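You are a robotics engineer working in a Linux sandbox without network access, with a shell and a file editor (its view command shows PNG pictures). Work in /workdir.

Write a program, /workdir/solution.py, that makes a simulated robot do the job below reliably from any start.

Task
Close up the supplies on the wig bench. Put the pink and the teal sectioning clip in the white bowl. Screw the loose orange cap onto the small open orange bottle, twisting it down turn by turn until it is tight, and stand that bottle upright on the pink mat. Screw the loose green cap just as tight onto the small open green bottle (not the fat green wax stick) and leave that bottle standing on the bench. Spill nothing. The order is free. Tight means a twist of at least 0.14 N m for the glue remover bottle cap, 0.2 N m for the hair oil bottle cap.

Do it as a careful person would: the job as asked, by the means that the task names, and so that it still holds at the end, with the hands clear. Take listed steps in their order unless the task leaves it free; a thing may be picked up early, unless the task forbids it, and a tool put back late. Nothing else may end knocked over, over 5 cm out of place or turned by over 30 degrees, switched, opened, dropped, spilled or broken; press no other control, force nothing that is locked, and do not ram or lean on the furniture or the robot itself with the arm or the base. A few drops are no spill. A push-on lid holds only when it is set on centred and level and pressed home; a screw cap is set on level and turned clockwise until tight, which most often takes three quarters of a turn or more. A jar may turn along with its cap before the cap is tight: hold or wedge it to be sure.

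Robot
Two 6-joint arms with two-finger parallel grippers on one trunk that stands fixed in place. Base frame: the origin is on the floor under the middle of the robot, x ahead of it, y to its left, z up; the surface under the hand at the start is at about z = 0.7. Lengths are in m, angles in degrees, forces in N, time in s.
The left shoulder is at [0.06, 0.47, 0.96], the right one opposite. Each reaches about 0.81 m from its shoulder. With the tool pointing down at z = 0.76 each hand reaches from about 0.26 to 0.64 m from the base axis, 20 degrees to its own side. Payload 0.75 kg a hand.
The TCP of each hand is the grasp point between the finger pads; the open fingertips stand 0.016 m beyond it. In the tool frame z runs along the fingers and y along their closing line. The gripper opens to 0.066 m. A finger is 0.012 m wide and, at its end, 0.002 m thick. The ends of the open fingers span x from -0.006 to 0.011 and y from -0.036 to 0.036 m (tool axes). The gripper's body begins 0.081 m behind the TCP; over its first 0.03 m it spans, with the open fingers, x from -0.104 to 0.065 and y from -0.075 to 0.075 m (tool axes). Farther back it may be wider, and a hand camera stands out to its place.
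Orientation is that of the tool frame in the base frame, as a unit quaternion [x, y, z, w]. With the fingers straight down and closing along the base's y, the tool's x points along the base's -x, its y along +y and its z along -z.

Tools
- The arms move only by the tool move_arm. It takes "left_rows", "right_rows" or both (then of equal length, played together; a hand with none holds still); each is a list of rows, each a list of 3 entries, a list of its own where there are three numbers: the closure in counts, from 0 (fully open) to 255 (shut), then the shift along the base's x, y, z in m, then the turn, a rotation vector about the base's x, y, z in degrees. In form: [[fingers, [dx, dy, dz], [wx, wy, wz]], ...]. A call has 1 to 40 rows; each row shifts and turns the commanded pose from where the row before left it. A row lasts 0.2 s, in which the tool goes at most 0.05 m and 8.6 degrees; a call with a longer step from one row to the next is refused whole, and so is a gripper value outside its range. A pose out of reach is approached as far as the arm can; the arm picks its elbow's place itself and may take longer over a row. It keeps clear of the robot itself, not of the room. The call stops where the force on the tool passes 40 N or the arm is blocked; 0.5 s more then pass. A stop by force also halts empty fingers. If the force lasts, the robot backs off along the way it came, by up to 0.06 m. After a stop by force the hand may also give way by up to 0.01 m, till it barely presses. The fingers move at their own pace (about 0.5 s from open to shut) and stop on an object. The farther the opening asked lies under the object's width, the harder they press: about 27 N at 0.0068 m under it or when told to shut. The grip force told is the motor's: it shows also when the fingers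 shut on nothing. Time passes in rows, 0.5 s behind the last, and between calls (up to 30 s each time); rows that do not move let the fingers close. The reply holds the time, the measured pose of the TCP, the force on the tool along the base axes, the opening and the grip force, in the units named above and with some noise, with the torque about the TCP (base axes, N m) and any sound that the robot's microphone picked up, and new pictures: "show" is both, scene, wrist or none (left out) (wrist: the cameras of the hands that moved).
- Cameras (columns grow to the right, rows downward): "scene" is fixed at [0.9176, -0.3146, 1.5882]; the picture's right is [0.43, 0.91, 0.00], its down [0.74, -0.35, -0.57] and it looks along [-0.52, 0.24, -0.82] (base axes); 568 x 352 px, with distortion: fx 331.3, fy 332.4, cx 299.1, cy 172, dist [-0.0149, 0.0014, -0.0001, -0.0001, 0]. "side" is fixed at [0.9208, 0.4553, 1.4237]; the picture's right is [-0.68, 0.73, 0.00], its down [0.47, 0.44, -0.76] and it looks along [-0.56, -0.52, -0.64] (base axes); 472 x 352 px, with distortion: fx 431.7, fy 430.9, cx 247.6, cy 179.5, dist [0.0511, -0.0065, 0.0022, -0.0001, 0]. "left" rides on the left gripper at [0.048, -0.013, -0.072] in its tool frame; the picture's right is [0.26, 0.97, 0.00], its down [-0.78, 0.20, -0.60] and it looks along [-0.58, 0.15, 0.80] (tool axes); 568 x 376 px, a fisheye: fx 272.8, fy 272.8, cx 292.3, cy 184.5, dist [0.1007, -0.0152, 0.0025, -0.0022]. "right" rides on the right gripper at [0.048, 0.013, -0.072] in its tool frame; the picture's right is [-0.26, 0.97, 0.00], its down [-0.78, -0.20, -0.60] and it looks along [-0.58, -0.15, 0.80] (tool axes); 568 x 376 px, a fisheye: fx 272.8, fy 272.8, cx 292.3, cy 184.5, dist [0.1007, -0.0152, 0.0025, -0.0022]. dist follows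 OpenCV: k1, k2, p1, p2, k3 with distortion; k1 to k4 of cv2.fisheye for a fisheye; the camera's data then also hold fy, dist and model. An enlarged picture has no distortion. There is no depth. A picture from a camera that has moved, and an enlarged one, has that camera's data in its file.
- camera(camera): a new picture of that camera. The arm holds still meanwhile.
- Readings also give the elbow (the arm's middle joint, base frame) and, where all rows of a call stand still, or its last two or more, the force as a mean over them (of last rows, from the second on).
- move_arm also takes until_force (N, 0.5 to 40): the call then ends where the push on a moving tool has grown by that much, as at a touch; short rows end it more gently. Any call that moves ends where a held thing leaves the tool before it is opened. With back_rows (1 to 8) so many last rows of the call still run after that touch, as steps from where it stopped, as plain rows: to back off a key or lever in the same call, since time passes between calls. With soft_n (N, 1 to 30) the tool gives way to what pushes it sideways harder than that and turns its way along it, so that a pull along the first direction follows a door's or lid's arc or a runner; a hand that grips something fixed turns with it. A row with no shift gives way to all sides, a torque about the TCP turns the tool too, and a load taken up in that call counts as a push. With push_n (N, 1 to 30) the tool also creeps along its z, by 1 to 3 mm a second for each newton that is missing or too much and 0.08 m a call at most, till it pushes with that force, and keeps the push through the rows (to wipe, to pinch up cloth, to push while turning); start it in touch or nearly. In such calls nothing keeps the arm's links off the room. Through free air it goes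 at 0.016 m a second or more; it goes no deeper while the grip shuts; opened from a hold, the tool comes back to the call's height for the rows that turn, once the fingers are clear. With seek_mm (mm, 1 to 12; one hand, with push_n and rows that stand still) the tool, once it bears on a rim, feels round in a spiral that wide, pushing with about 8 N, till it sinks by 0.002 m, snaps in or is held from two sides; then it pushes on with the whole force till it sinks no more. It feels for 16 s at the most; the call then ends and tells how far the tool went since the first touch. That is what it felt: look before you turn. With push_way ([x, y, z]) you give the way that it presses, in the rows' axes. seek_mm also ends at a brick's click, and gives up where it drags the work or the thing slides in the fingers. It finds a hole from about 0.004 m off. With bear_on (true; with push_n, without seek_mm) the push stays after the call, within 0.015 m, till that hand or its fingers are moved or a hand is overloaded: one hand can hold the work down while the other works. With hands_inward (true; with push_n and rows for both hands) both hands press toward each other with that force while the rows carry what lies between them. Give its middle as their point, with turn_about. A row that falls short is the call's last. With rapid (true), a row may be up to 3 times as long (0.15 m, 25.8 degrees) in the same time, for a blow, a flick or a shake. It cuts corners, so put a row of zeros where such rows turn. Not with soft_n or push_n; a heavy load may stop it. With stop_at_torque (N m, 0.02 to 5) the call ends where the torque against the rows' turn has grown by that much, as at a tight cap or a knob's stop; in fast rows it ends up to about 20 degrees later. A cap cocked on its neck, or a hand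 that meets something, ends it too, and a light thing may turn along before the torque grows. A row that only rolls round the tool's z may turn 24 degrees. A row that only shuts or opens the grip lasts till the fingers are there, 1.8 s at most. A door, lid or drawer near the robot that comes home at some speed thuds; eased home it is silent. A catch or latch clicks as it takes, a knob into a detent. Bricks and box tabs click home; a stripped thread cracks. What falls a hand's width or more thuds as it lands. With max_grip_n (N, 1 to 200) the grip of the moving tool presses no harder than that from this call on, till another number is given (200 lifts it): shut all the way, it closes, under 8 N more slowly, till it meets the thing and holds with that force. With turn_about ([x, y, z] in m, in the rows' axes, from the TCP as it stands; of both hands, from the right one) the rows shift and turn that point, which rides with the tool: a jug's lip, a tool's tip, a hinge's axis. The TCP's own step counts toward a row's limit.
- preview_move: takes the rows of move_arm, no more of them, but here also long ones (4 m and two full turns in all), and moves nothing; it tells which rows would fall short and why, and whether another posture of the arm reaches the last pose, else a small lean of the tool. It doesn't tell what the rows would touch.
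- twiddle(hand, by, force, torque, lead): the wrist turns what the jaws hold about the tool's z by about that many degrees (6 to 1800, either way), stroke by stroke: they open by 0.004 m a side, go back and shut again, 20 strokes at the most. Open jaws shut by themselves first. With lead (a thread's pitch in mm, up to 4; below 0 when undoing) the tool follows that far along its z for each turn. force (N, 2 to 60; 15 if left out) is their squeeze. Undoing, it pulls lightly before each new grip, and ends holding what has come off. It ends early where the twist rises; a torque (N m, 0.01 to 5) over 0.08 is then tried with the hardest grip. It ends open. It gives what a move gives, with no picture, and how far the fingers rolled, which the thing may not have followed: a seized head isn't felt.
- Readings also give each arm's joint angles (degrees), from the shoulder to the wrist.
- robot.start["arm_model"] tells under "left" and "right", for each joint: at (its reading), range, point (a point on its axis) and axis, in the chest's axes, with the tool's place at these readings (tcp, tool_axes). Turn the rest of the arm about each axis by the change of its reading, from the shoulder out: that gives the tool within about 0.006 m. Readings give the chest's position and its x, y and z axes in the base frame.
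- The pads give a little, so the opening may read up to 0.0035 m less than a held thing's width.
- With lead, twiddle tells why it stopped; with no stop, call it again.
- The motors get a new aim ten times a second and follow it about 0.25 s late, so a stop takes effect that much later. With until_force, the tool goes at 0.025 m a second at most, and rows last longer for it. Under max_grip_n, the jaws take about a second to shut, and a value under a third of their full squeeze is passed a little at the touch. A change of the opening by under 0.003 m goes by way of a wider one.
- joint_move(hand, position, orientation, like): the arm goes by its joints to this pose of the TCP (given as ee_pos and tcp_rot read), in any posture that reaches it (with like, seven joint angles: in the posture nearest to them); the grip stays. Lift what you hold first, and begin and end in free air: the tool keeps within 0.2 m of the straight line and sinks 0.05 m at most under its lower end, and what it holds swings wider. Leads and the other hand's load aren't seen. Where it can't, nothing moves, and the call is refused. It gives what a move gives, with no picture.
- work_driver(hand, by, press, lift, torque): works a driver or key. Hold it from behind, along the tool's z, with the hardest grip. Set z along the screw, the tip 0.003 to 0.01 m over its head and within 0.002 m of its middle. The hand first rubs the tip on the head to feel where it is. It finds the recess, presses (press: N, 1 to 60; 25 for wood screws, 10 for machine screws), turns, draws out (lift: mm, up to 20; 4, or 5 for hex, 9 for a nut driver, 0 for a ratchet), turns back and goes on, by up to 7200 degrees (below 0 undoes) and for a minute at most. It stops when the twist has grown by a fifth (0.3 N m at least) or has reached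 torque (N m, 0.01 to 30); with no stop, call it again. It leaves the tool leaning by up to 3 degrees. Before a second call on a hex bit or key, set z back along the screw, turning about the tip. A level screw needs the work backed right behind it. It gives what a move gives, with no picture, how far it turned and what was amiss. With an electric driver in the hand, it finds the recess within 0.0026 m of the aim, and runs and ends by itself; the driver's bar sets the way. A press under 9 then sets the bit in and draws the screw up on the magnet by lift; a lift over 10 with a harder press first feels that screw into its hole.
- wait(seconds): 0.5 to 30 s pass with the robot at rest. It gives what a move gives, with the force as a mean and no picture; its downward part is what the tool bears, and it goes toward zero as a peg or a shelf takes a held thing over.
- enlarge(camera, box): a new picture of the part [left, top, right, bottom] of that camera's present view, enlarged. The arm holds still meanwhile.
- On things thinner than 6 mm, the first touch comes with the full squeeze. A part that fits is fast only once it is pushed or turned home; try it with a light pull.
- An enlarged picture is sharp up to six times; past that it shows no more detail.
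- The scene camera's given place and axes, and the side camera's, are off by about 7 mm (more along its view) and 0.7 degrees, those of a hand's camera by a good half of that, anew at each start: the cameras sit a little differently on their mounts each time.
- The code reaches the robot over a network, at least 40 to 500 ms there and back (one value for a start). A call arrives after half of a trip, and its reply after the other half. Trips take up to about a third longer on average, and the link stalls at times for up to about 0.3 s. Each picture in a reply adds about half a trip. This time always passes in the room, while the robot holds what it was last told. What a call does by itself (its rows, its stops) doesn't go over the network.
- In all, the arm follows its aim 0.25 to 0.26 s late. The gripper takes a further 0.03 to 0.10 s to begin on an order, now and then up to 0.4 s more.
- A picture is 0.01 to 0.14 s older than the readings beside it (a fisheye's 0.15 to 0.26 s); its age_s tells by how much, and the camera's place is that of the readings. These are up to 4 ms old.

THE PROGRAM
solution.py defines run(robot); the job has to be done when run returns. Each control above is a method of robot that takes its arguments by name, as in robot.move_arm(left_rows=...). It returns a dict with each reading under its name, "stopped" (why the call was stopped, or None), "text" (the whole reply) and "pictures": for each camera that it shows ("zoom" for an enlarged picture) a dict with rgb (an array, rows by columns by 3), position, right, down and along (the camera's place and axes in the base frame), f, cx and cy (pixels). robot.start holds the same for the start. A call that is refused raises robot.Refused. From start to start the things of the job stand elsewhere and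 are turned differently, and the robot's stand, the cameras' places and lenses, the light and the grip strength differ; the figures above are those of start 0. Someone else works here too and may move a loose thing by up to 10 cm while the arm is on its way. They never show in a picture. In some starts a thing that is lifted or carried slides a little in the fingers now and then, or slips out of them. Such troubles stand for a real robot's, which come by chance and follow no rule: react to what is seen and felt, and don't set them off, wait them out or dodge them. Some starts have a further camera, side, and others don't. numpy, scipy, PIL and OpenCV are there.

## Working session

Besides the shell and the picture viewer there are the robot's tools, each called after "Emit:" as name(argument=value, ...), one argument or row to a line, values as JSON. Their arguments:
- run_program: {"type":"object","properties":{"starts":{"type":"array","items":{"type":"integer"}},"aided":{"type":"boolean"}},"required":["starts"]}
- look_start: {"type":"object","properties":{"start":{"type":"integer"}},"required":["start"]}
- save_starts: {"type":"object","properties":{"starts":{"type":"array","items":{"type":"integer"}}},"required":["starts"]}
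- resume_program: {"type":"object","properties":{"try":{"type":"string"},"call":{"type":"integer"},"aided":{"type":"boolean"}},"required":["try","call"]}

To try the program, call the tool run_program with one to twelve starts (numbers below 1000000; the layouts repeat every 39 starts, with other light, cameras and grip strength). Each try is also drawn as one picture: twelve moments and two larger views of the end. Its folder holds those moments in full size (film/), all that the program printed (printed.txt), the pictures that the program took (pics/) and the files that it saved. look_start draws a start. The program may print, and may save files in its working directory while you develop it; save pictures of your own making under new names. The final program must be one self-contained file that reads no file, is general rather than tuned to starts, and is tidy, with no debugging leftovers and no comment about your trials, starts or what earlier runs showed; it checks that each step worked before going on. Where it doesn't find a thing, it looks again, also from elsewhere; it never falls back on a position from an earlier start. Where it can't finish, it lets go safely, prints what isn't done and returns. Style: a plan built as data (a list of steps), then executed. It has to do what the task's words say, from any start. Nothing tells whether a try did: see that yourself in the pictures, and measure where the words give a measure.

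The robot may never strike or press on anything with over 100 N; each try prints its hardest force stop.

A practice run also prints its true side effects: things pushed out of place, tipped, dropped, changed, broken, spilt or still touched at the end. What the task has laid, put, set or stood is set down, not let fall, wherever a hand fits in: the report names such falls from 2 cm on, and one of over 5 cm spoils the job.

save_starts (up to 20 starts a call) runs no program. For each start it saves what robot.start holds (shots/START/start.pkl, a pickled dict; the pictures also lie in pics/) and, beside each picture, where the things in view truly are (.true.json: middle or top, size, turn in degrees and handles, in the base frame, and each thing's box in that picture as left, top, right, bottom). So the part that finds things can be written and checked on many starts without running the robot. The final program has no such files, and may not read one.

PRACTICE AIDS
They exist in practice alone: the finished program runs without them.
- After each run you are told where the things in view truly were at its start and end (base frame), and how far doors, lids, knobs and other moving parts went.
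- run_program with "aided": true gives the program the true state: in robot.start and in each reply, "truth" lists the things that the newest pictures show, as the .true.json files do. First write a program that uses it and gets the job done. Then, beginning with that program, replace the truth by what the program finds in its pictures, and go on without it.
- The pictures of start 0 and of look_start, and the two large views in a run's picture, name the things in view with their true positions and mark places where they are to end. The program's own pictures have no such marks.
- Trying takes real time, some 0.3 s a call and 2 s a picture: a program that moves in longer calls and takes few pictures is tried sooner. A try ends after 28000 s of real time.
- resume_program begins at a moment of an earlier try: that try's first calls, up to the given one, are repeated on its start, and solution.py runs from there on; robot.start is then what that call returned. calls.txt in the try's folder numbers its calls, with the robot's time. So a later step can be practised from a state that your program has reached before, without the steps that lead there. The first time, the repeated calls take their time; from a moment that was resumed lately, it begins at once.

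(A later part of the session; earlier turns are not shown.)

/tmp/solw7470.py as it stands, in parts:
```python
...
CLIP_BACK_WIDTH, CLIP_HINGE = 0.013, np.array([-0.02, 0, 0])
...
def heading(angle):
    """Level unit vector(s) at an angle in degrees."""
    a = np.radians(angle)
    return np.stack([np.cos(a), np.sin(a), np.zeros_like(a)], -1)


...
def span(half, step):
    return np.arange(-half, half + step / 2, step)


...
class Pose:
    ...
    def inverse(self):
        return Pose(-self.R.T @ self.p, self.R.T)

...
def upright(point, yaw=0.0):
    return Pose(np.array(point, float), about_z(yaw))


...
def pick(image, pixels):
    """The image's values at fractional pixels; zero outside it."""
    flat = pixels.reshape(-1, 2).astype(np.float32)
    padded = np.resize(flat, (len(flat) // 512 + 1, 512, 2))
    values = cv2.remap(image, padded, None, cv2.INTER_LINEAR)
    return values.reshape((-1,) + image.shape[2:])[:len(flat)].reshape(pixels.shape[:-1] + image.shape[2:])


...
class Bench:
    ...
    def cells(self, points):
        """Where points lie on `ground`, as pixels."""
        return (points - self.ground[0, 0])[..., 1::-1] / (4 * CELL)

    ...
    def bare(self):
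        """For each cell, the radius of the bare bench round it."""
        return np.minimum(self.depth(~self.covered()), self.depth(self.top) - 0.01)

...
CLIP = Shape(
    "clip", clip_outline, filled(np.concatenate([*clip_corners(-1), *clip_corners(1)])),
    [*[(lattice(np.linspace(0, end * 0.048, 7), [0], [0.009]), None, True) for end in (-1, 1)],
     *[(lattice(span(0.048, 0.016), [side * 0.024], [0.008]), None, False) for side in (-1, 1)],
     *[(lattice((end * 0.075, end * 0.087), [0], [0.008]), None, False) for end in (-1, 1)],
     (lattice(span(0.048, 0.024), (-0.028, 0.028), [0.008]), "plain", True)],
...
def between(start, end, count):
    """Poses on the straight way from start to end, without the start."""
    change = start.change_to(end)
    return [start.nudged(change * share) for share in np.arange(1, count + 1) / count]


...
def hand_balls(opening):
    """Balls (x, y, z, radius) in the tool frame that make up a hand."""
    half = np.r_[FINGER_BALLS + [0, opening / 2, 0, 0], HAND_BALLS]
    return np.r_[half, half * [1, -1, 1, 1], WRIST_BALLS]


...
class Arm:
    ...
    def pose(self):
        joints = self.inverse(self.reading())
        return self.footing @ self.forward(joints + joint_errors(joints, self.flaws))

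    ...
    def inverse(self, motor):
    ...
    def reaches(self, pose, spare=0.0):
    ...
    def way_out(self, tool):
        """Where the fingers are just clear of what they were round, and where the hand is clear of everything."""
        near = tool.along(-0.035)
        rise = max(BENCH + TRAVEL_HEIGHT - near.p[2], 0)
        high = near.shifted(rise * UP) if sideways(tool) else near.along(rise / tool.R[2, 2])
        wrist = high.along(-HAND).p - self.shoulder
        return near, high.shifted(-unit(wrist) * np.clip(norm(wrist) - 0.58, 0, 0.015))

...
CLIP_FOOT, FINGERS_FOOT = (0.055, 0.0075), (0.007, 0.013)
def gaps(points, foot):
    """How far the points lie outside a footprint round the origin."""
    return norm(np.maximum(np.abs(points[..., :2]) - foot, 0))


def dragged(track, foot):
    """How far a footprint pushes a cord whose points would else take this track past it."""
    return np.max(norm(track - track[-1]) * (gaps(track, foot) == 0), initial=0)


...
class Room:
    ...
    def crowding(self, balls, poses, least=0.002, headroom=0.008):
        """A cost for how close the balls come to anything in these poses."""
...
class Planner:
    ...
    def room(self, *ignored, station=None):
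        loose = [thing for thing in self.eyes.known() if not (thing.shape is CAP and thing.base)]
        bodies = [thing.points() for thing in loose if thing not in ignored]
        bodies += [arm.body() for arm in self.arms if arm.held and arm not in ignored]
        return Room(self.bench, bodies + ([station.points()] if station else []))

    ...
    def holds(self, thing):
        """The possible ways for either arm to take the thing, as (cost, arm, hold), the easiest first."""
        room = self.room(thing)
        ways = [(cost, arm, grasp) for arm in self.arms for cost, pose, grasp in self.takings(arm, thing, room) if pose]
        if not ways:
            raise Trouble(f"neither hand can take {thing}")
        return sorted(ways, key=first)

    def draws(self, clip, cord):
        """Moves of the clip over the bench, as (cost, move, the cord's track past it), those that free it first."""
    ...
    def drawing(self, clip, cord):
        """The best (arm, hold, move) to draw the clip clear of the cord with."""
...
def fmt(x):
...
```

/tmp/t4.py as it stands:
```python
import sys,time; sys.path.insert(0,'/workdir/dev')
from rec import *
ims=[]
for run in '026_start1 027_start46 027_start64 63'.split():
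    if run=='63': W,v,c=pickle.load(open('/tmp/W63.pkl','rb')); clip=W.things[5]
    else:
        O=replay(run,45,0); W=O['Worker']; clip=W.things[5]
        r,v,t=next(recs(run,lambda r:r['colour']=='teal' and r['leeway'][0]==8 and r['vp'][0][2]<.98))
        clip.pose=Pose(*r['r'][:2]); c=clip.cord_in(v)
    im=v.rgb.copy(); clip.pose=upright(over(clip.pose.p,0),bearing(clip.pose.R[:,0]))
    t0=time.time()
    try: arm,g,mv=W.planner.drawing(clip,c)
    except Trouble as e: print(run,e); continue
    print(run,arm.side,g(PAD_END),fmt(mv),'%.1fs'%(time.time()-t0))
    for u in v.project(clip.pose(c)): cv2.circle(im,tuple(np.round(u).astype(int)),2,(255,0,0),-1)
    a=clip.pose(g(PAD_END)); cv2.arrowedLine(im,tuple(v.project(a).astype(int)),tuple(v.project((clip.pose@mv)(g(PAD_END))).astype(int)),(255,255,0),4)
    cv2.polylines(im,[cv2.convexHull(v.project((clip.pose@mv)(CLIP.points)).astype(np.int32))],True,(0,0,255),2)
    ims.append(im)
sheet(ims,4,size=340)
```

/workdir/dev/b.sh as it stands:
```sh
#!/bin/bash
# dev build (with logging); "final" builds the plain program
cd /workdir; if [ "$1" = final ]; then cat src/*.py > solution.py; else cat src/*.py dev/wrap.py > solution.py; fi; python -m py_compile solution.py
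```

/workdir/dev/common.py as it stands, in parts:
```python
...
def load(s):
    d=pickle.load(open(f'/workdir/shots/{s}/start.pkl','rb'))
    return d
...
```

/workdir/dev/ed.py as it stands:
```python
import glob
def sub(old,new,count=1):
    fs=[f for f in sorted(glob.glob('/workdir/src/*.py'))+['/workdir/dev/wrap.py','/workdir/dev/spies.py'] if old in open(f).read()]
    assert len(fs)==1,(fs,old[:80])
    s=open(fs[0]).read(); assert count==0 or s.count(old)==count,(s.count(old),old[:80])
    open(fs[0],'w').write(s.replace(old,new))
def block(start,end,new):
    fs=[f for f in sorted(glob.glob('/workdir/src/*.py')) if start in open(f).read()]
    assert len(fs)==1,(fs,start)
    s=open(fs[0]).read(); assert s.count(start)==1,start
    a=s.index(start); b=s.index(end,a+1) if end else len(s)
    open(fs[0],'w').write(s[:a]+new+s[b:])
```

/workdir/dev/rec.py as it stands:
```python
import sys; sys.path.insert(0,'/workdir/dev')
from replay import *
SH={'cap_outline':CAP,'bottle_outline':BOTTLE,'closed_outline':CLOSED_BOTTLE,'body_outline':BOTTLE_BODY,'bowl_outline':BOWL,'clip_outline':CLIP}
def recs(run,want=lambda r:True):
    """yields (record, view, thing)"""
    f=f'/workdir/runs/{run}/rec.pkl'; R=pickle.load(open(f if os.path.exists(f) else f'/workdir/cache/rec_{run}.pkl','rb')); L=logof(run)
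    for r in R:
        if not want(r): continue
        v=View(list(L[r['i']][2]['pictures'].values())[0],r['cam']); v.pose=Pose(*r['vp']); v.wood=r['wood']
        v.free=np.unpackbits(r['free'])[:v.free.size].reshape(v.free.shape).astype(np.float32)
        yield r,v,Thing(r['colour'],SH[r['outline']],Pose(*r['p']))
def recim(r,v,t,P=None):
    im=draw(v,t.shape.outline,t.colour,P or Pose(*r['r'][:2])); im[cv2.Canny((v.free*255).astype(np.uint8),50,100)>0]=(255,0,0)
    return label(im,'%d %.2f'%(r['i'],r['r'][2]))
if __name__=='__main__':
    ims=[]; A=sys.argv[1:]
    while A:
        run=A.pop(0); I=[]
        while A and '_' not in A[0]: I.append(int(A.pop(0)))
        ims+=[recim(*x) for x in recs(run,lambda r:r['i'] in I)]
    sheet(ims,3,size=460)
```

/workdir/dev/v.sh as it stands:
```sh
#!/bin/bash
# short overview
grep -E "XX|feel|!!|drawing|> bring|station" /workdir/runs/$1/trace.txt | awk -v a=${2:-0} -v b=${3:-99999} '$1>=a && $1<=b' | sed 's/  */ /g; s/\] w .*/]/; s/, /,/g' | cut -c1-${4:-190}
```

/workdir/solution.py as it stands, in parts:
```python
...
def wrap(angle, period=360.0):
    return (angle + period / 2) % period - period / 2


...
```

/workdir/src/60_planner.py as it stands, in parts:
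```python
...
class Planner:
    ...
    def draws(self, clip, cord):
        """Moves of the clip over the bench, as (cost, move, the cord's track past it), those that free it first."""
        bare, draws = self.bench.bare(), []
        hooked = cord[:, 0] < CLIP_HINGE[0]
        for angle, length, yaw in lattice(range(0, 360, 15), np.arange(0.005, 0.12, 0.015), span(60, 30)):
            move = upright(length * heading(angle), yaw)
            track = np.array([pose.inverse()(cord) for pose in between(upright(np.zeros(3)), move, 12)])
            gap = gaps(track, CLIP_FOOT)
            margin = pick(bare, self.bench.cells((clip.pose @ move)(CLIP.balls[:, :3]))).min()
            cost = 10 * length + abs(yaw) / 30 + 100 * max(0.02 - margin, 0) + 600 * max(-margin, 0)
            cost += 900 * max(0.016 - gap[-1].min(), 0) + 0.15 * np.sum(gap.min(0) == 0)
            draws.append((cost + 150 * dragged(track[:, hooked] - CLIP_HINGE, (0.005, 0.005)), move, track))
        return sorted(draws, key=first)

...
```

View /workdir/view/a.png

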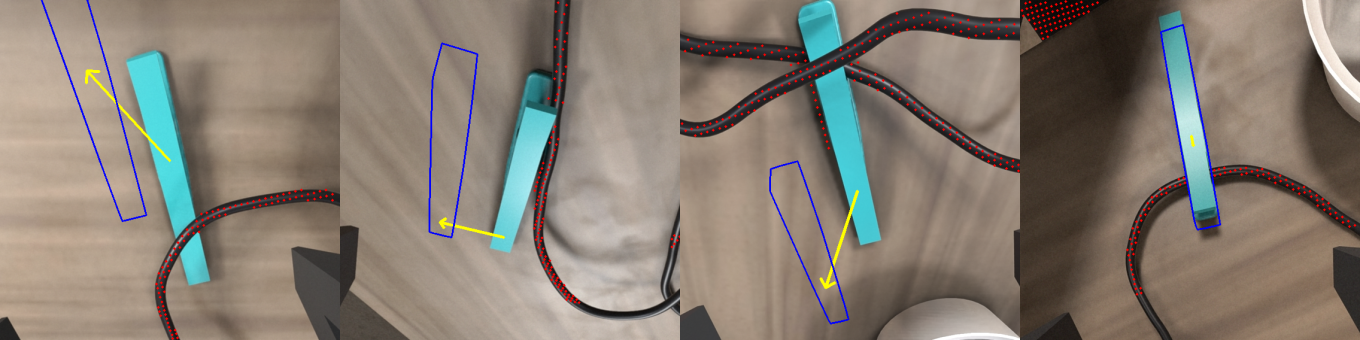

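```bash
cd /workdir; ls runs/029_start63; ls runs/029_start63/film | head -30; cat > /tmp/t9.py <<'E'
import sys,time; sys.path.insert(0,'/workdir/dev')
from rec import *
W,v,c=pickle.load(open('/tmp/W63.pkl','rb')); clip=W.things[5]; P=W.planner; room=P.room(clip); bare=P.bench.bare()
print(fmt(clip.pose),[ (fmt(t),fmt(t.pose)) for t in W.things])
D=P.draws(clip,c)
for cost,move,track in D[:12]:
    print('%.2f'%cost,fmt(move),fmt(clip.pose@move))
    n=0
    for h,arm,g in P.holds(clip):
        end=clip.pose@move@g
        if arm.reaches(end,.002) and n<3:
            near,high=arm.way_out(end); n+=1
            print('    ',fmt(h),fmt(g),arm.reaches(end,.006),arm.reaches(near,.002),arm.reaches(high),room.crowding(hand_balls(CLIP.opening),[end]),room.crowding(hand_balls(CLIP.opening),[near]),room.crowding(hand_balls(CLIP.opening),[high]))
E
python /tmp/t9.py
```

```text
calls.txt
film
film.png
log.pkl
pics
printed.txt
rec.pkl
solution.py
trace.txt
00_0s.png
01_24s.png
02_66s.png
03_101s.png
04_142s.png
05_215s.png
06_298s.png
07_458s.png
08_537s.png
09_628s.png
10_773s.png
11_834s.png
(0.2132 -0.2057 0.7000 y122 t0) [('white bowl', '(0.3143 -0.1340 0.7000 y0 t0)'), ('orange bottle', '(0.6304 -0.1630 0.7000 y-0 t0)'), ('green bottle', '(0.4215 -0.2599 0.7000 y-0 t0)'), ('orange cap', '(0.6629 -0.2192 0.7000 y0 t0)'), ('green cap', '(0.5967 -0.2711 0.7000 y-0 t0)'), ('teal clip', '(0.2132 -0.2057 0.7000 y122 t0)'), ('pink clip', '(0.2993 -0.1450 0.7360 y0 t29)')]
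2.14 (0.0433 -0.0250 0.0000 y-30 t0) (0.2116 -0.1558 0.7000 y92 t0)
2.66 (0.0460 -0.0460 0.0000 y-30 t0) (0.2280 -0.1424 0.7000 y92 t0)
     3.8 (-0.0196 -0.0015 0.0185 y-180 l-29) True True True inf inf 0.0
     4.09 (0.0095 -0.0018 0.0201 y0 l-15) True True True inf inf 0.0
     4.2 (-0.0356 -0.0015 0.0185 y-180 l-29) True True True inf 3.646450300556523 0.0
2.70 (0.0566 -0.0566 0.0000 y-30 t0) (0.2314 -0.1278 0.7000 y92 t0)
     3.8 (-0.0196 -0.0015 0.0185 y-180 l-29) True True True inf inf 0.0
     4.09 (0.0095 -0.0018 0.0201 y0 l-15) True True True inf inf 0.0
     4.2 (-0.0356 -0.0015 0.0185 y-180 l-29) True True True inf inf 0.0
2.80 (0.0250 -0.0433 0.0000 y-60 t0) (0.2368 -0.1616 0.7000 y62 t0)
     4.09 (0.0095 -0.0018 0.0201 y0 l-15) True True True inf inf 0.0
     5.72 (0.0116 -0.0015 0.0184 y0 l-29) True True True inf inf 0.0
     6.08 (-0.0277 -0.0022 0.0217 y0 l15) True True True inf 3.0274309345068637 0.0
2.85 (0.0672 -0.0672 0.0000 y-30 t0) (0.2348 -0.1132 0.7000 y92 t0)
     3.71 (-0.0335 0.0000 0.0174 y-180 l-15) False True True inf inf 0.0
     3.8 (-0.0196 -0.0015 0.0185 y-180 l-29) True True True inf inf 0.0
     4.09 (0.0095 -0.0018 0.0201 y0 l-15) True True True inf inf 0.0
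2.86 (-0.1100 0.0000 0.0000 y0 t0) (0.2713 -0.2991 0.7000 y122 t0)
     3.08 (-0.0196 0.0000 0.0157 y-180 l-30) True True True 0.6713127365661242 0.0 0.0
     3.3 (-0.0356 0.0000 0.0157 y-180 l-30) True True True 0.4306581101669658 0.0 0.0
     3.71 (-0.0335 0.0000 0.0174 y-180 l-15) True True True 0.2215007173792949 0.0 0.0
2.95 (0.0325 -0.0563 0.0000 y-60 t0) (0.2438 -0.1484 0.7000 y62 t0)
     4.09 (0.0095 -0.0018 0.0201 y0 l-15) True True True inf inf 0.0
     4.82 (-0.0335 -0.0018 0.0202 y-180 l-15) True True True inf inf 0.0
     5.72 (0.0116 -0.0015 0.0184 y0 l-29) True True True inf inf 0.0
2.95 (0.0460 -0.0460 0.0000 y-60 t0) (0.2280 -0.1424 0.7000 y62 t0)
     4.09 (0.0095 -0.0018 0.0201 y0 l-15) True True True inf inf 0.0
     5.72 (0.0116 -0.0015 0.0184 y0 l-29) True True True inf inf 0.0
     6.09 (0.0230 -0.0021 0.0206 y0 l0) True True True inf inf 0.0
2.99 (0.0778 -0.0778 0.0000 y0 t0) (0.2382 -0.0986 0.7000 y122 t0)
     3.08 (-0.0196 0.0000 0.0157 y-180 l-30) True True True inf inf 0.0
     3.3 (-0.0356 0.0000 0.0157 y-180 l-30) True True True inf inf 0.0
     3.71 (-0.0335 0.0000 0.0174 y-180 l-15) True True True inf inf 0.0
3.00 (0.0325 -0.0563 0.0000 y-30 t0) (0.2438 -0.1484 0.7000 y92 t0)
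     3.71 (-0.0335 0.0000 0.0174 y-180 l-15) True True True inf inf 0.0
     3.8 (-0.0196 -0.0015 0.0185 y-180 l-29) True True True inf inf 0.0
     4.09 (0.0095 -0.0018 0.0201 y0 l-15) True True True inf inf 0.0
3.10 (0.0566 -0.0566 0.0000 y-60 t0) (0.2314 -0.1278 0.7000 y62 t0)
     4.09 (0.0095 -0.0018 0.0201 y0 l-15) True True True inf inf 0.0
     5.72 (0.0116 -0.0015 0.0184 y0 l-29) True True True inf 6.714562606366063 0.0
     6.08 (-0.0277 -0.0022 0.0217 y0 l15) False True True inf inf 0.0
3.10 (0.0354 -0.0354 0.0000 y-60 t0) (0.2246 -0.1570 0.7000 y62 t0)
     4.09 (0.0095 -0.0018 0.0201 y0 l-15) True True True inf inf 0.0
     5.72 (0.0116 -0.0015 0.0184 y0 l-29) True True True inf inf 0.0
     6.09 (0.0230 -0.0021 0.0206 y0 l0) True True True inf inf 0.0
```

```bash
cd /workdir; python - <<'E'
import sys; sys.path.insert(0,'dev')
from ed import *
sub("np.arange(0.005, 0.12, 0.015), span(60, 30)","np.arange(0.035, 0.12, 0.015), span(60, 30)")
E
dev/b.sh; cat > /tmp/t9.py <<'E'
import sys,time; sys.path.insert(0,'/workdir/dev')
from rec import *
W,v,c=pickle.load(open('/tmp/W63.pkl','rb')); clip=W.things[5]; P=W.planner
for i in range(3):
    t0=time.time(); arm,g,mv=P.drawing(clip,c); print(fmt(g),fmt(mv),time.time()-t0)
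    clip.pose=clip.pose@mv; c2=mv.inverse()(c); print(fmt(clip.pose),gaps(c2,CLIP_FOOT).min())
    if gaps(c2,CLIP_FOOT).min()>0.005: break
E
python /tmp/t9.py
```

```text
(-0.0196 -0.0015 0.0185 y-180 l-29) (-0.1100 0.0000 0.0000 y0 t0) 7.671666622161865
(0.2713 -0.2991 0.7000 y122 t0) 0.022051077071199996
```

```bash
cd /workdir; python - <<'E'
import sys; sys.path.insert(0,'dev')
from ed import *
sub("CLIP_HINGE, (0.005, 0.005))","CLIP_HINGE, (0.005, 0.015))")
E
dev/b.sh; python /tmp/t9.py; python /tmp/t4.py
```

```text
(-0.0196 -0.0015 0.0185 y-180 l-29) (-0.0000 -0.0350 0.0000 y-30 t0) 9.75326681137085
(0.2429 -0.1872 0.7000 y92 t0) 0.0
(-0.0196 -0.0015 0.0185 y-180 l-29) (-0.0175 0.0303 0.0000 y30 t0) 17.36551260948181
(0.2132 -0.2057 0.7000 y122 t0) 0.0
(-0.0196 -0.0015 0.0185 y-180 l-29) (-0.0000 -0.0350 0.0000 y-30 t0) 7.0356667041778564
(0.2429 -0.1872 0.7000 y92 t0) 0.0
026_start1 right [-0.012  0.     0.009] (-0.0433 -0.0250 0.0000 y0 t0) 0.6s
027_start46 right [0.036 0.    0.01 ] (-0.0168 -0.0628 0.0000 y0 t0) 0.8s
diverged at 38 move_arm enlarge
027_start64 right [0.02  0.    0.008] (0.0563 -0.0325 0.0000 y0 t0) 1.9s
63 right [-0.012  0.     0.011] (-0.0000 -0.0350 0.0000 y-30 t0) 5.1s
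```

View /workdir/view/a.png

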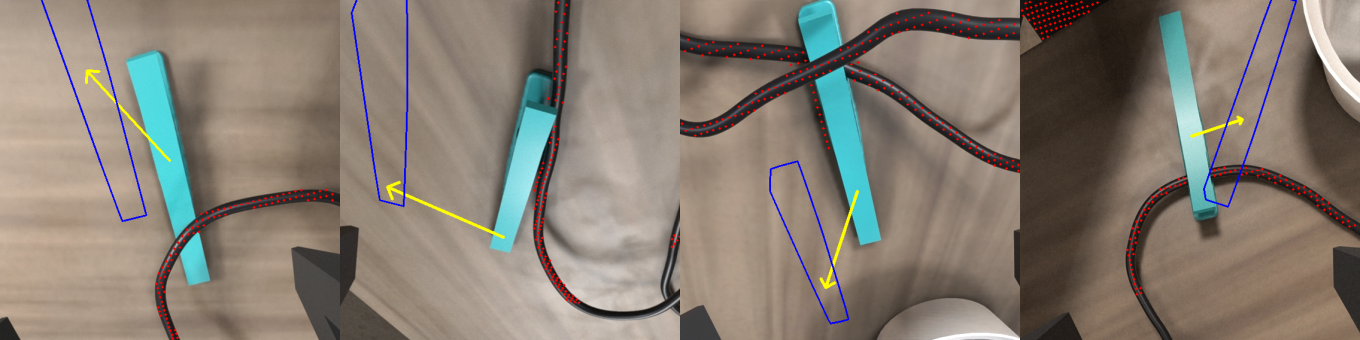

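```bash
cd /workdir; python - <<'E'
import sys; sys.path.insert(0,'dev')
from ed import *
block("    def draws(self, clip, cord):","    def drawing(",'''    def draws(self, clip, cord):
        """Moves over the bench that free the clip, or back it off to make room: (cost, move, the cord's track past it)."""
        bare, draws = self.bench.bare(), []
        hooked = cord[:, 0] < CLIP_HINGE[0]
        for angle, length, yaw in itertools.product(range(0, 360, 15), range(35, 120, 15), range(-60, 61, 30)):
            move = upright(length / 1000 * heading(angle), yaw)
            track = np.array([pose.inverse()(cord) for pose in between(upright(np.zeros(3)), move, 12)])
            gap = gaps(track, CLIP_FOOT)
            if gap[-1].min() > 0.005 or (angle, length, yaw) == (180, 50, 0):
                margin = pick(bare, self.bench.cells((clip.pose @ move)(CLIP.balls[:, :3]))).min()
                cost = length / 100 + abs(yaw) / 30 + 100 * max(0.02 - margin, 0) + 600 * max(-margin, 0)
                cost += 900 * max(0.016 - gap[-1].min(), 0) + 0.15 * np.sum(gap.min(0) == 0)
                draws.append((cost + 150 * dragged(track[:, hooked] - CLIP_HINGE, (0.005, 0.015)), move, track))
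        return sorted(draws, key=first)

''')
E
dev/b.sh; python /tmp/t9.py | head -2; python /tmp/t4.py; cat dev/spies.py
```

```text
(-0.0196 -0.0015 0.0185 y-180 l-29) (-0.0500 0.0000 0.0000 y0 t0) 8.344873189926147
(0.2396 -0.2482 0.7000 y122 t0) 0.001499999999999932
026_start1 right [-0.012  0.     0.009] (-0.0433 -0.0250 0.0000 y0 t0) 0.5s
027_start46 right [0.036 0.    0.01 ] (-0.0168 -0.0628 0.0000 y0 t0) 0.5s
diverged at 38 move_arm enlarge
027_start64 right [0.02  0.    0.008] (0.0563 -0.0325 0.0000 y0 t0) 2.3s
63 right [-0.012  0.     0.011] (-0.0500 0.0000 0.0000 y0 t0) 6.1s
for n in 'look_round take put bring screw_on seat tighten let_stand untangle start_over carry'.split(): spy(Worker,n,True)
spy(Planner,'transfer'); spy(Planner,'drawing'); spy(Planner,'stroke',tail=lambda *a:''); spy(Planner,'route',tail=lambda *a:'')
_st=Planner.station
def _s(s,*a):
    t0=_time.process_time(); r=_st(s,*a); out('station',*map(fmt,a),'%.2f'%r.cost,fmt(r.pose),'holder',fmt(r.holder),'%.0fs'%(_time.process_time()-t0)); return r
Planner.station=_s
def _rel(h,c):
    a,b=(T.get(TN[str(t)[4:]]) for t in (c,h.held)); return 'true %s'%((np.array(a['centre'])-b['centre']+[0,0,.0385])@h.held.pose.R) if a and b else ''
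spy(Eyes,'cap_over',tail=lambda s,h,c:_rel(h,c)); spy(Eyes,'shows_inside',tail=lambda s,v,t:tr(t))
spy(Worker,'check_load'); spy(Worker,'lower',tail=lambda s,a,g,*k:'at '+fmt(a.held.pose)+' F%s '%a.read('ft_force')+tr(a.held))
_tw=Arm.twist; TW=[]
def _t(s,a): r=_tw(s,a); TW.append(r); return r
Arm.twist=_t
_rl=Worker.release
def _re(s,a,o):
    if TW: out('twists',(np.array(TW)*100).round().astype(int).tolist(),'w',a.read('width'),[(T[n]['yaw'],T[n]['tilt']) for n in TN.values() if 'bottle' in n and n in T]); TW.clear()
    _rl(s,a,o)
Worker.release=_re
_gl=Arm.glide; GZ=[]
def _g(s,*a,**k):
    _gl(s,*a,**k)
    if s.held and 'mouth' in OBJ:
        d=(s.held.pose.p-OBJ['mouth'].p)*1e3; o=heading(s.azimuth(s.held.pose.p)); GZ.append('(%.1f %.1f %.1f)'%(d@o,d@np.cross(UP,o),d[2]))
Arm.glide=_g
_ff=Worker.feel_for
def _f2(s,a,m,w):
    OBJ['mouth']=m; GZ.clear()
    try: _ff(s,a,m,w)
    finally: OBJ.pop('mouth'); out('feel',*GZ)
Worker.feel_for=_f2
REC=[]; SUP=[]
_fo=fit_outline
def fit_outline(*a,**k): r=_fo(*a,**k); SUP.append(r[1]); return r
_tf=Thing.fit
def _tf2(s,v,p,l,*a,**k):
    SUP.clear(); r=_tf(s,v,p,l,*a,**k); t=T.get(TN[str(s)[4:]])
    if s.shape is CLIP and t:
        cl=[c for c in LOG[-1][2].get('truth') or [] if c['name']=='sectioning clip' and norm(np.array(c['centre'])-t['centre'])<.02]
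        t=cl[0] if cl else None; out('   both',np.round(SUP,2),t and t['yaw'])
    REC.append(dict(i=len(LOG)-1,cam=v.camera,vp=(v.pose.p,v.pose.R),free=np.packbits(v.free>.5),wood=v.wood,colour=s.colour,shape=s.shape.name,outline=s.shape.outline.__name__,p=(p.p,p.R),leeway=l,r=(r[0].p,r[0].R,r[1]),true=t))
    return r
Thing.fit=_tf2
```

```bash
cd /workdir; cat > dev/b.sh <<'E'
#!/bin/bash
# dev build (with logging); "final" builds the plain program
cd /workdir; if [ "$1" = final ]; then cat src/*.py > solution.py; else (cat src/*.py; sed -e '/^exec(open/{r dev/spies.py' -e 'd}' dev/wrap.py) > solution.py; fi; python -m py_compile solution.py
E
dev/b.sh; grep -c "exec(open" solution.py
```

```text
0
```

Emit:
run_program(
  starts=[55,63,75,69],
  aided=true,
)

```text
start 55: the program ran to its end; ended at 1277 s after 879 calls; force stops 0; side effects: none; picture: runs/030_start55/film.png
truly, at the start (base frame, m): sectioning clip middle [0.423, 0.042, 0.705], turned -121.0 degrees; tint bowl middle [0.368, -0.127, 0.729], turned -135.0 degrees; sectioning clip middle [0.229, -0.224, 0.705], turned 66.0 degrees; glue remover bottle middle [0.541, -0.153, 0.746], turned -166.0 degrees; heat mat top [0.502, -0.46, 0.703], turned 37.0 degrees; hair oil bottle middle [0.499, -0.289, 0.746], turned 11.0 degrees; pink clip jaw middle [0.423, 0.043, 0.712], turned to -0.0 degrees (shut 0.0, open 28.0); teal clip jaw middle [0.229, -0.224, 0.712], turned to -0.0 degrees (shut 0.0, open 28.0); hot comb cord middle [0.322, -0.43, 0.716]; hot comb dial middle [0.267, -0.514, 0.732], turned to 0.0 degrees (shut 0.0, open 240.0); electric hot comb middle [0.258, -0.532, 0.716], turned -134.0 degrees; silicone heat mat middle [0.502, -0.46, 0.701], turned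 37.0 degrees; dryer switch middle [0.313, -0.705, 0.732], slid to 0.0 (shut 0.0, open 0.012); hair dryer middle [0.374, -0.692, 0.734], turned 45.0 degrees; edge brush middle [0.644, -0.51, 0.708], turned -125.0 degrees
truly, at the end (base frame, m): sectioning clip middle [0.361, -0.145, 0.735], turned 123.0 degrees; tint bowl middle [0.37, -0.127, 0.729], turned -135.0 degrees; sectioning clip middle [0.383, -0.126, 0.734], turned 133.0 degrees; glue remover bottle middle [0.5, -0.457, 0.749], turned -120.0 degrees; heat mat top [0.502, -0.46, 0.703], turned 37.0 degrees; hair oil bottle middle [0.517, -0.285, 0.746], turned 7.0 degrees; hair oil bottle cap middle [0.517, -0.285, 0.789], turned -84.0 degrees; glue remover bottle cap middle [0.5, -0.457, 0.791], turned -74.0 degrees; hot comb cord middle [0.322, -0.43, 0.716]; pink clip jaw middle [0.36, -0.143, 0.741], turned to -0.0 degrees (shut 0.0, open 28.0); hot comb dial middle [0.267, -0.514, 0.732], turned to 0.0 degrees (shut 0.0, open 240.0); teal clip jaw middle [0.381, -0.124, 0.74], turned to -0.0 degrees (shut 0.0, open 28.0); silicone heat mat middle [0.502, -0.46, 0.701], turned 37.0 degrees; electric hot comb middle [0.258, -0.532, 0.716], turned -134.0 degrees; edge brush middle [0.644, -0.51, 0.708], turned -125.0 degrees
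truly, parts that move: pink clip jaw turns from 0 (shut) to 28 (open) degrees: -0 at the start, -0 to -0 on the way, -0 at the end; teal clip jaw turns from 0 (shut) to 28 (open) degrees: -0 at the start, -0 to -0 on the way, -0 at the end; hot comb dial turns from 0 (shut) to 240 (open) degrees: 0 at the start, 0 to 0 on the way, 0 at the end; dryer switch slides from 0 (shut) to 12 (open) mm: 0 at the start, 0 to 0 on the way, 0 at the end; black clip jaw turns from 0 (shut) to 28 (open) degrees: -0 at the start, -0 to -0 on the way, -0 at the end; green wax stick twist base turns from 0 (shut) to 540 (open) degrees: -0 at the start, -0 to -0 on the way, -0 at the end; tweezers arm turns from 0 (shut) to 6 (open) degrees: -0 at the start, -0 to -0 on the way, -0 at the end
Trying to put the teal clip in the bowl: neither hand can take the teal clip to its place.
Trying to put the teal clip in the bowl: the teal clip does not show where it should be.
Trying to put the teal clip in the bowl: the right hand finds no free way.
Trying to put the teal clip in the bowl: the right hand finds no free way.
Trying to put the teal clip in the bowl: the right hand finds no free way.
Trying to screw the orange cap tight: the orange bottle has slid in the fingers.
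Trying to screw the orange cap tight: the orange bottle has slid in the fingers.
Done: put the pink clip in the bowl.
Done: put the teal clip in the bowl.
Done: screw the orange cap tight.
Done: stand the orange bottle on the mat.
Done: screw the green cap tight.
Done: leave the green bottle standing near its place.
Twist measured on the orange cap: 0.23 N m.
Twist measured on the green cap: 0.29 N m.

start 63: the program ran to its end; ended at 900 s after 786 calls; force stops 1, the hardest at 45 N; side effects: sectioning clip was let fall 2 cm into its place; picture: runs/030_start63/film.png
truly, at the start (base frame, m): sectioning clip middle [0.512, 0.013, 0.705], turned -65.0 degrees; tint bowl middle [0.339, -0.135, 0.729], turned 43.0 degrees; sectioning clip middle [0.24, -0.208, 0.705], turned 122.0 degrees; glue remover bottle middle [0.653, -0.163, 0.746], turned 56.0 degrees; heat mat top [0.502, -0.46, 0.703], turned 37.0 degrees; hair oil bottle middle [0.449, -0.259, 0.747], turned 116.0 degrees; hot comb cord middle [0.276, -0.422, 0.716]; hot comb dial middle [0.266, -0.513, 0.732], turned to 0.0 degrees (shut 0.0, open 240.0); electric hot comb middle [0.257, -0.53, 0.716], turned -135.0 degrees; silicone heat mat middle [0.502, -0.46, 0.701], turned 37.0 degrees; teal clip jaw middle [0.24, -0.208, 0.712], turned to -0.0 degrees (shut 0.0, open 28.0); pink clip jaw middle [0.512, 0.014, 0.712], turned to -0.0 degrees (shut 0.0, open 28.0); dryer switch middle [0.313, -0.705, 0.732], slid to 0.0 (shut 0.0, open 0.012); hair dryer middle [0.374, -0.692, 0.734], turned 45.0 degrees
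truly, at the end (base frame, m): sectioning clip middle [0.325, -0.137, 0.734], turned 61.0 degrees; tint bowl middle [0.339, -0.135, 0.729], turned 43.0 degrees; sectioning clip middle [0.246, -0.188, 0.705], turned 93.0 degrees; glue remover bottle middle [0.507, -0.457, 0.749], turned 31.0 degrees; heat mat top [0.502, -0.46, 0.703], turned 37.0 degrees; hair oil bottle middle [0.464, -0.242, 0.746], turned 124.0 degrees; hair oil bottle cap middle [0.464, -0.242, 0.789], turned -11.0 degrees; pink clip jaw middle [0.326, -0.135, 0.74], turned to -0.0 degrees (shut 0.0, open 28.0); teal clip jaw middle [0.246, -0.188, 0.712], turned to -0.0 degrees (shut 0.0, open 28.0); hot comb cord middle [0.281, -0.424, 0.716]; glue remover bottle cap middle [0.507, -0.457, 0.791], turned -60.0 degrees; hot comb dial middle [0.266, -0.513, 0.732], turned to 0.0 degrees (shut 0.0, open 240.0); electric hot comb middle [0.257, -0.53, 0.716], turned -135.0 degrees
truly, parts that move: hot comb dial turns from 0 (shut) to 240 (open) degrees: 0 at the start, 0 to 0 on the way, 0 at the end; teal clip jaw turns from 0 (shut) to 28 (open) degrees: -0 at the start, -0 to -0 on the way, -0 at the end; pink clip jaw turns from 0 (shut) to 28 (open) degrees: -0 at the start, -0 to -0 on the way, -0 at the end; dryer switch slides from 0 (shut) to 12 (open) mm: 0 at the start, 0 to 0 on the way, 0 at the end; black clip jaw turns from 0 (shut) to 28 (open) degrees: -0 at the start, -0 to -0 on the way, -0 at the end; green wax stick twist base turns from 0 (shut) to 540 (open) degrees: -0 at the start, -0 to -0 on the way, -0 at the end; tweezers arm turns from 0 (shut) to 6 (open) degrees: -0 at the start, -0 to -0 on the way, -0 at the end
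Trying to put the teal clip in the bowl: the right arm stopped in row 1 (right hand): the force on the tool passed its limit at 45 N (the readings are from after the stop).
Trying to put the teal clip in the bowl: neither hand can take the teal clip.
Trying to put the teal clip in the bowl: neither hand can take the teal clip.
Trying to put the teal clip in the bowl: neither hand can take the teal clip.
Trying to put the teal clip in the bowl: neither hand can take the teal clip.
Trying to put the teal clip in the bowl: neither hand can take the teal clip.
Done: put the pink clip in the bowl.
NOT DONE: put the teal clip in the bowl.
Done: screw the orange cap tight.
Done: stand the orange bottle on the mat.
Done: screw the green cap tight.
Done: leave the green bottle standing near its place.
Twist measured on the orange cap: 0.23 N m.
Twist measured on the green cap: 0.28 N m.

start 75: the program ran to its end; ended at 774 s after 667 calls; force stops 0; side effects: none; picture: runs/030_start75/film.png
truly, at the start (base frame, m): sectioning clip middle [0.278, 0.229, 0.705], turned 50.0 degrees; tint bowl middle [0.304, -0.013, 0.729], turned 144.0 degrees; sectioning clip middle [0.343, -0.377, 0.705], turned -64.0 degrees; glue remover bottle middle [0.475, 0.116, 0.746], turned 165.0 degrees; heat mat top [0.58, -0.22, 0.703], turned 82.0 degrees; hair oil bottle middle [0.43, -0.102, 0.746], turned 168.0 degrees; pink clip jaw middle [0.278, 0.229, 0.712], turned to -0.0 degrees (shut 0.0, open 28.0); wax stick cap middle [0.61, 0.23, 0.806], turned -78.0 degrees; black clip jaw middle [0.468, 0.26, 0.712], turned to -0.0 degrees (shut 0.0, open 28.0); sectioning clip middle [0.469, 0.26, 0.705], turned -1.0 degrees; glue remover bottle cap middle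 [0.54, 0.08, 0.708], turned -90.0 degrees; hair oil bottle cap middle [0.53, 0.0, 0.708], turned -90.0 degrees; green hair wax stick middle [0.61, 0.23, 0.758], turned -78.0 degrees; green wax stick twist base middle [0.61, 0.23, 0.706], turned to -0.0 degrees (shut 0.0, open 540.0)
truly, at the end (base frame, m): sectioning clip middle [0.309, -0.026, 0.735], turned 39.0 degrees; tint bowl middle [0.307, -0.013, 0.729], turned 147.0 degrees; sectioning clip middle [0.307, -0.001, 0.734], turned -141.0 degrees; glue remover bottle middle [0.571, -0.235, 0.749], turned 129.0 degrees; heat mat top [0.58, -0.22, 0.703], turned 82.0 degrees; hair oil bottle middle [0.459, -0.046, 0.746], turned 171.0 degrees; hot comb cord middle [0.425, -0.364, 0.721]; hot comb dial middle [0.454, -0.425, 0.732], turned to 0.0 degrees (shut 0.0, open 240.0); electric hot comb middle [0.458, -0.444, 0.716], turned -90.0 degrees; glue remover bottle cap middle [0.571, -0.235, 0.791], turned -81.0 degrees; tint brush middle [0.433, 0.475, 0.703], turned -87.0 degrees; black clip jaw middle [0.468, 0.26, 0.712], turned to -0.0 degrees (shut 0.0, open 28.0); wax stick cap middle [0.61, 0.23, 0.806], turned -78.0 degrees; sectioning clip middle [0.469, 0.26, 0.705], turned -1.0 degrees; lace glue bottle cap middle [0.65, 0.4, 0.788], turned -95.0 degrees; sponge middle [0.515, 0.5, 0.716]
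truly, parts that move: pink clip jaw turns from 0 (shut) to 28 (open) degrees: -0 at the start, -0 to -0 on the way, -0 at the end; black clip jaw turns from 0 (shut) to 28 (open) degrees: -0 at the start, -0 to -0 on the way, -0 at the end; green wax stick twist base turns from 0 (shut) to 540 (open) degrees: -0 at the start, -0 to -0 on the way, -0 at the end; hot comb dial turns from 0 (shut) to 240 (open) degrees: 0 at the start, 0 to 0 on the way, 0 at the end; teal clip jaw turns from 0 (shut) to 28 (open) degrees: -0 at the start, -0 to 1 on the way, -0 at the end; dryer switch slides from 0 (shut) to 12 (open) mm: 0 at the start, 0 to 0 on the way, 0 at the end; tweezers arm turns from 0 (shut) to 6 (open) degrees: -0 at the start, -0 to -0 on the way, -0 at the end
Done: put the pink clip in the bowl.
Done: put the teal clip in the bowl.
Done: screw the orange cap tight.
Done: stand the orange bottle on the mat.
Done: screw the green cap tight.
Done: leave the green bottle standing near its place.
Twist measured on the orange cap: 0.22 N m.
Twist measured on the green cap: 0.35 N m.

start 69: the program ran to its end; ended at 713 s after 672 calls; force stops 0; side effects: none; picture: runs/030_start69/film.png
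truly, at the start (base frame, m): sectioning clip middle [0.406, 0.18, 0.705], turned 116.0 degrees; tint bowl middle [0.279, -0.023, 0.729], turned 26.0 degrees; sectioning clip middle [0.347, -0.246, 0.705], turned -94.0 degrees; glue remover bottle middle [0.412, 0.025, 0.746], turned 47.0 degrees; heat mat top [0.58, -0.22, 0.703], turned 82.0 degrees; hair oil bottle middle [0.431, -0.121, 0.746], turned 171.0 degrees; pink clip jaw middle [0.406, 0.18, 0.712], turned to -0.0 degrees (shut 0.0, open 28.0); wax stick cap middle [0.61, 0.23, 0.806], turned -78.0 degrees; black clip jaw middle [0.469, 0.259, 0.712], turned to -0.0 degrees (shut 0.0, open 28.0); teal clip jaw middle [0.347, -0.245, 0.712], turned to -0.0 degrees (shut 0.0, open 28.0); sectioning clip middle [0.469, 0.259, 0.705], turned -1.0 degrees; glue remover bottle cap middle [0.54, 0.08, 0.708], turned -90.0 degrees; hair oil bottle cap middle [0.53, 0.0, 0.708], turned -90.0 degrees; green hair wax stick middle [0.61, 0.23, 0.758], turned -78.0 degrees; green wax stick twist base middle [0.61, 0.23, 0.706], turned to -0.0 degrees (shut 0.0, open 540.0); hot comb cord middle [0.39, -0.42, 0.72]
truly, at the end (base frame, m): sectioning clip middle [0.294, -0.026, 0.733], turned 113.0 degrees; tint bowl middle [0.282, -0.022, 0.729], turned 24.0 degrees; sectioning clip middle [0.273, -0.01, 0.734], turned -110.0 degrees; glue remover bottle middle [0.587, -0.216, 0.749], turned 19.0 degrees; heat mat top [0.58, -0.22, 0.703], turned 82.0 degrees; hair oil bottle middle [0.416, -0.012, 0.746], turned -173.0 degrees; hot comb cord middle [0.39, -0.42, 0.72]; hot comb dial middle [0.454, -0.426, 0.733], turned to 0.0 degrees (shut 0.0, open 240.0); electric hot comb middle [0.459, -0.444, 0.716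], turned -90.0 degrees; black clip jaw middle [0.469, 0.259, 0.712], turned to -0.0 degrees (shut 0.0, open 28.0); sectioning clip middle [0.469, 0.259, 0.705], turned -1.0 degrees; wax stick cap middle [0.61, 0.23, 0.806], turned -78.0 degrees; tint brush middle [0.433, 0.475, 0.703], turned -87.0 degrees; glue remover bottle cap middle [0.587, -0.216, 0.791], turned -65.0 degrees; lace glue bottle cap middle [0.65, 0.4, 0.788], turned -95.0 degrees; green hair wax stick middle [0.61, 0.23, 0.758], turned -78.0 degrees
truly, parts that move: pink clip jaw turns from 0 (shut) to 28 (open) degrees: -0 at the start, -0 to -0 on the way, -0 at the end; black clip jaw turns from 0 (shut) to 28 (open) degrees: -0 at the start, -0 to -0 on the way, -0 at the end; teal clip jaw turns from 0 (shut) to 28 (open) degrees: -0 at the start, -0 to -0 on the way, -0 at the end; green wax stick twist base turns from 0 (shut) to 540 (open) degrees: -0 at the start, -0 to -0 on the way, -0 at the end; hot comb dial turns from 0 (shut) to 240 (open) degrees: 0 at the start, 0 to 0 on the way, 0 at the end; tweezers arm turns from 0 (shut) to 6 (open) degrees: -0 at the start, -0 to -0 on the way, -0 at the end
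Trying to put the pink clip in the bowl: the pink clip does not show where it should be.
Done: put the pink clip in the bowl.
Done: put the teal clip in the bowl.
Done: screw the orange cap tight.
Done: stand the orange bottle on the mat.
Done: screw the green cap tight.
Done: leave the green bottle standing near its place.
Twist measured on the orange cap: 0.27 N m.
Twist measured on the green cap: 0.31 N m.
```

```bash
cd /workdir; dev/v.sh 030_start55 0 330; echo; dev/v.sh 030_start63 0 330; echo; dev/v.sh 030_start69 0 100
```

```text
38 > bring pink clip [96] white bowl
72 > bring teal clip [19] white bowl
72 XX bring teal clip [19] white bowl neither hand can take the teal clip to its place
88 > bring teal clip [19] white bowl
125 XX take right teal clip (-0.0065 0.0000 0.0174 y0 l-15) the teal clip does not show where it should be
147 > bring teal clip [19] white bowl
159 XX route right (0.3354 -0.1083 0.7903 y-30 l-15) the right hand finds no free way
182 > bring teal clip [19] white bowl
195 XX route right (0.3358 -0.1085 0.7870 y-30 l-15) the right hand finds no free way
218 > bring teal clip [19] white bowl
230 XX route right (0.3360 -0.1087 0.7899 y-30 l-15) the right hand finds no free way
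253 > bring teal clip [19] white bowl
282 station orange bottle orange cap 3.65 (0.3882 -0.0218 0.7000 y-56 t0) holder left 2s
282 station orange bottle orange cap green bottle 3.65 (0.3882 -0.0218 0.7000 y-56 t0) holder left 2s
282 > bring orange bottle [[0 (0.3882 -0.0218 0.7000 y-56 t0)]]
301 XX check_load right 0.004 the orange bottle has slid in the fingers
329 station orange bottle orange cap 3.54 (0.3882 -0.0218 0.7000 y-56 t0) holder left 2s
329 station orange bottle orange cap green bottle 3.54 (0.3882 -0.0218 0.7000 y-56 t0) holder left 2s
329 > bring orange bottle [[0 (0.3882 -0.0218 0.7000 y-56 t0)]]

48 > bring pink clip [96] white bowl
111 drawing teal clip <153> -> [right (-0.0356 -0.0015 0.0185 y-180 l-29) (0.0250 -0.0433 0.0000 y-30 t0)] 6s
122 !! move_arm stopped in row 1 (right hand): the force on the tool passed its limit at 45 N (the readings are from after the stop); the commanded pose is now the measured one stopped in ro
122 XX settle (0.2331 -0.2363 0.7220 y-58 l-29) the right arm stopped in row 1 (right hand): the force on the tool passed its limit at 45 N (the readings are from after the stop)
167 XX untangle teal clip neither hand can take the teal clip
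189 XX untangle teal clip neither hand can take the teal clip
211 XX untangle teal clip neither hand can take the teal clip
233 XX untangle teal clip neither hand can take the teal clip
255 XX untangle teal clip neither hand can take the teal clip
277 station orange bottle orange cap 2.79 (0.4242 -0.0457 0.7000 y-55 t0) holder left 2s
277 station orange bottle orange cap green bottle 2.79 (0.4242 -0.0457 0.7000 y-55 t0) holder left 2s
277 > bring orange bottle [[0 (0.4242 -0.0457 0.7000 y-55 t0)]]

38 > bring pink clip [96] white bowl
50 XX take left pink clip (-0.0150 0.0000 0.0185 y-180 l0) the pink clip does not show where it should be
73 > bring pink clip [96] white bowl
```

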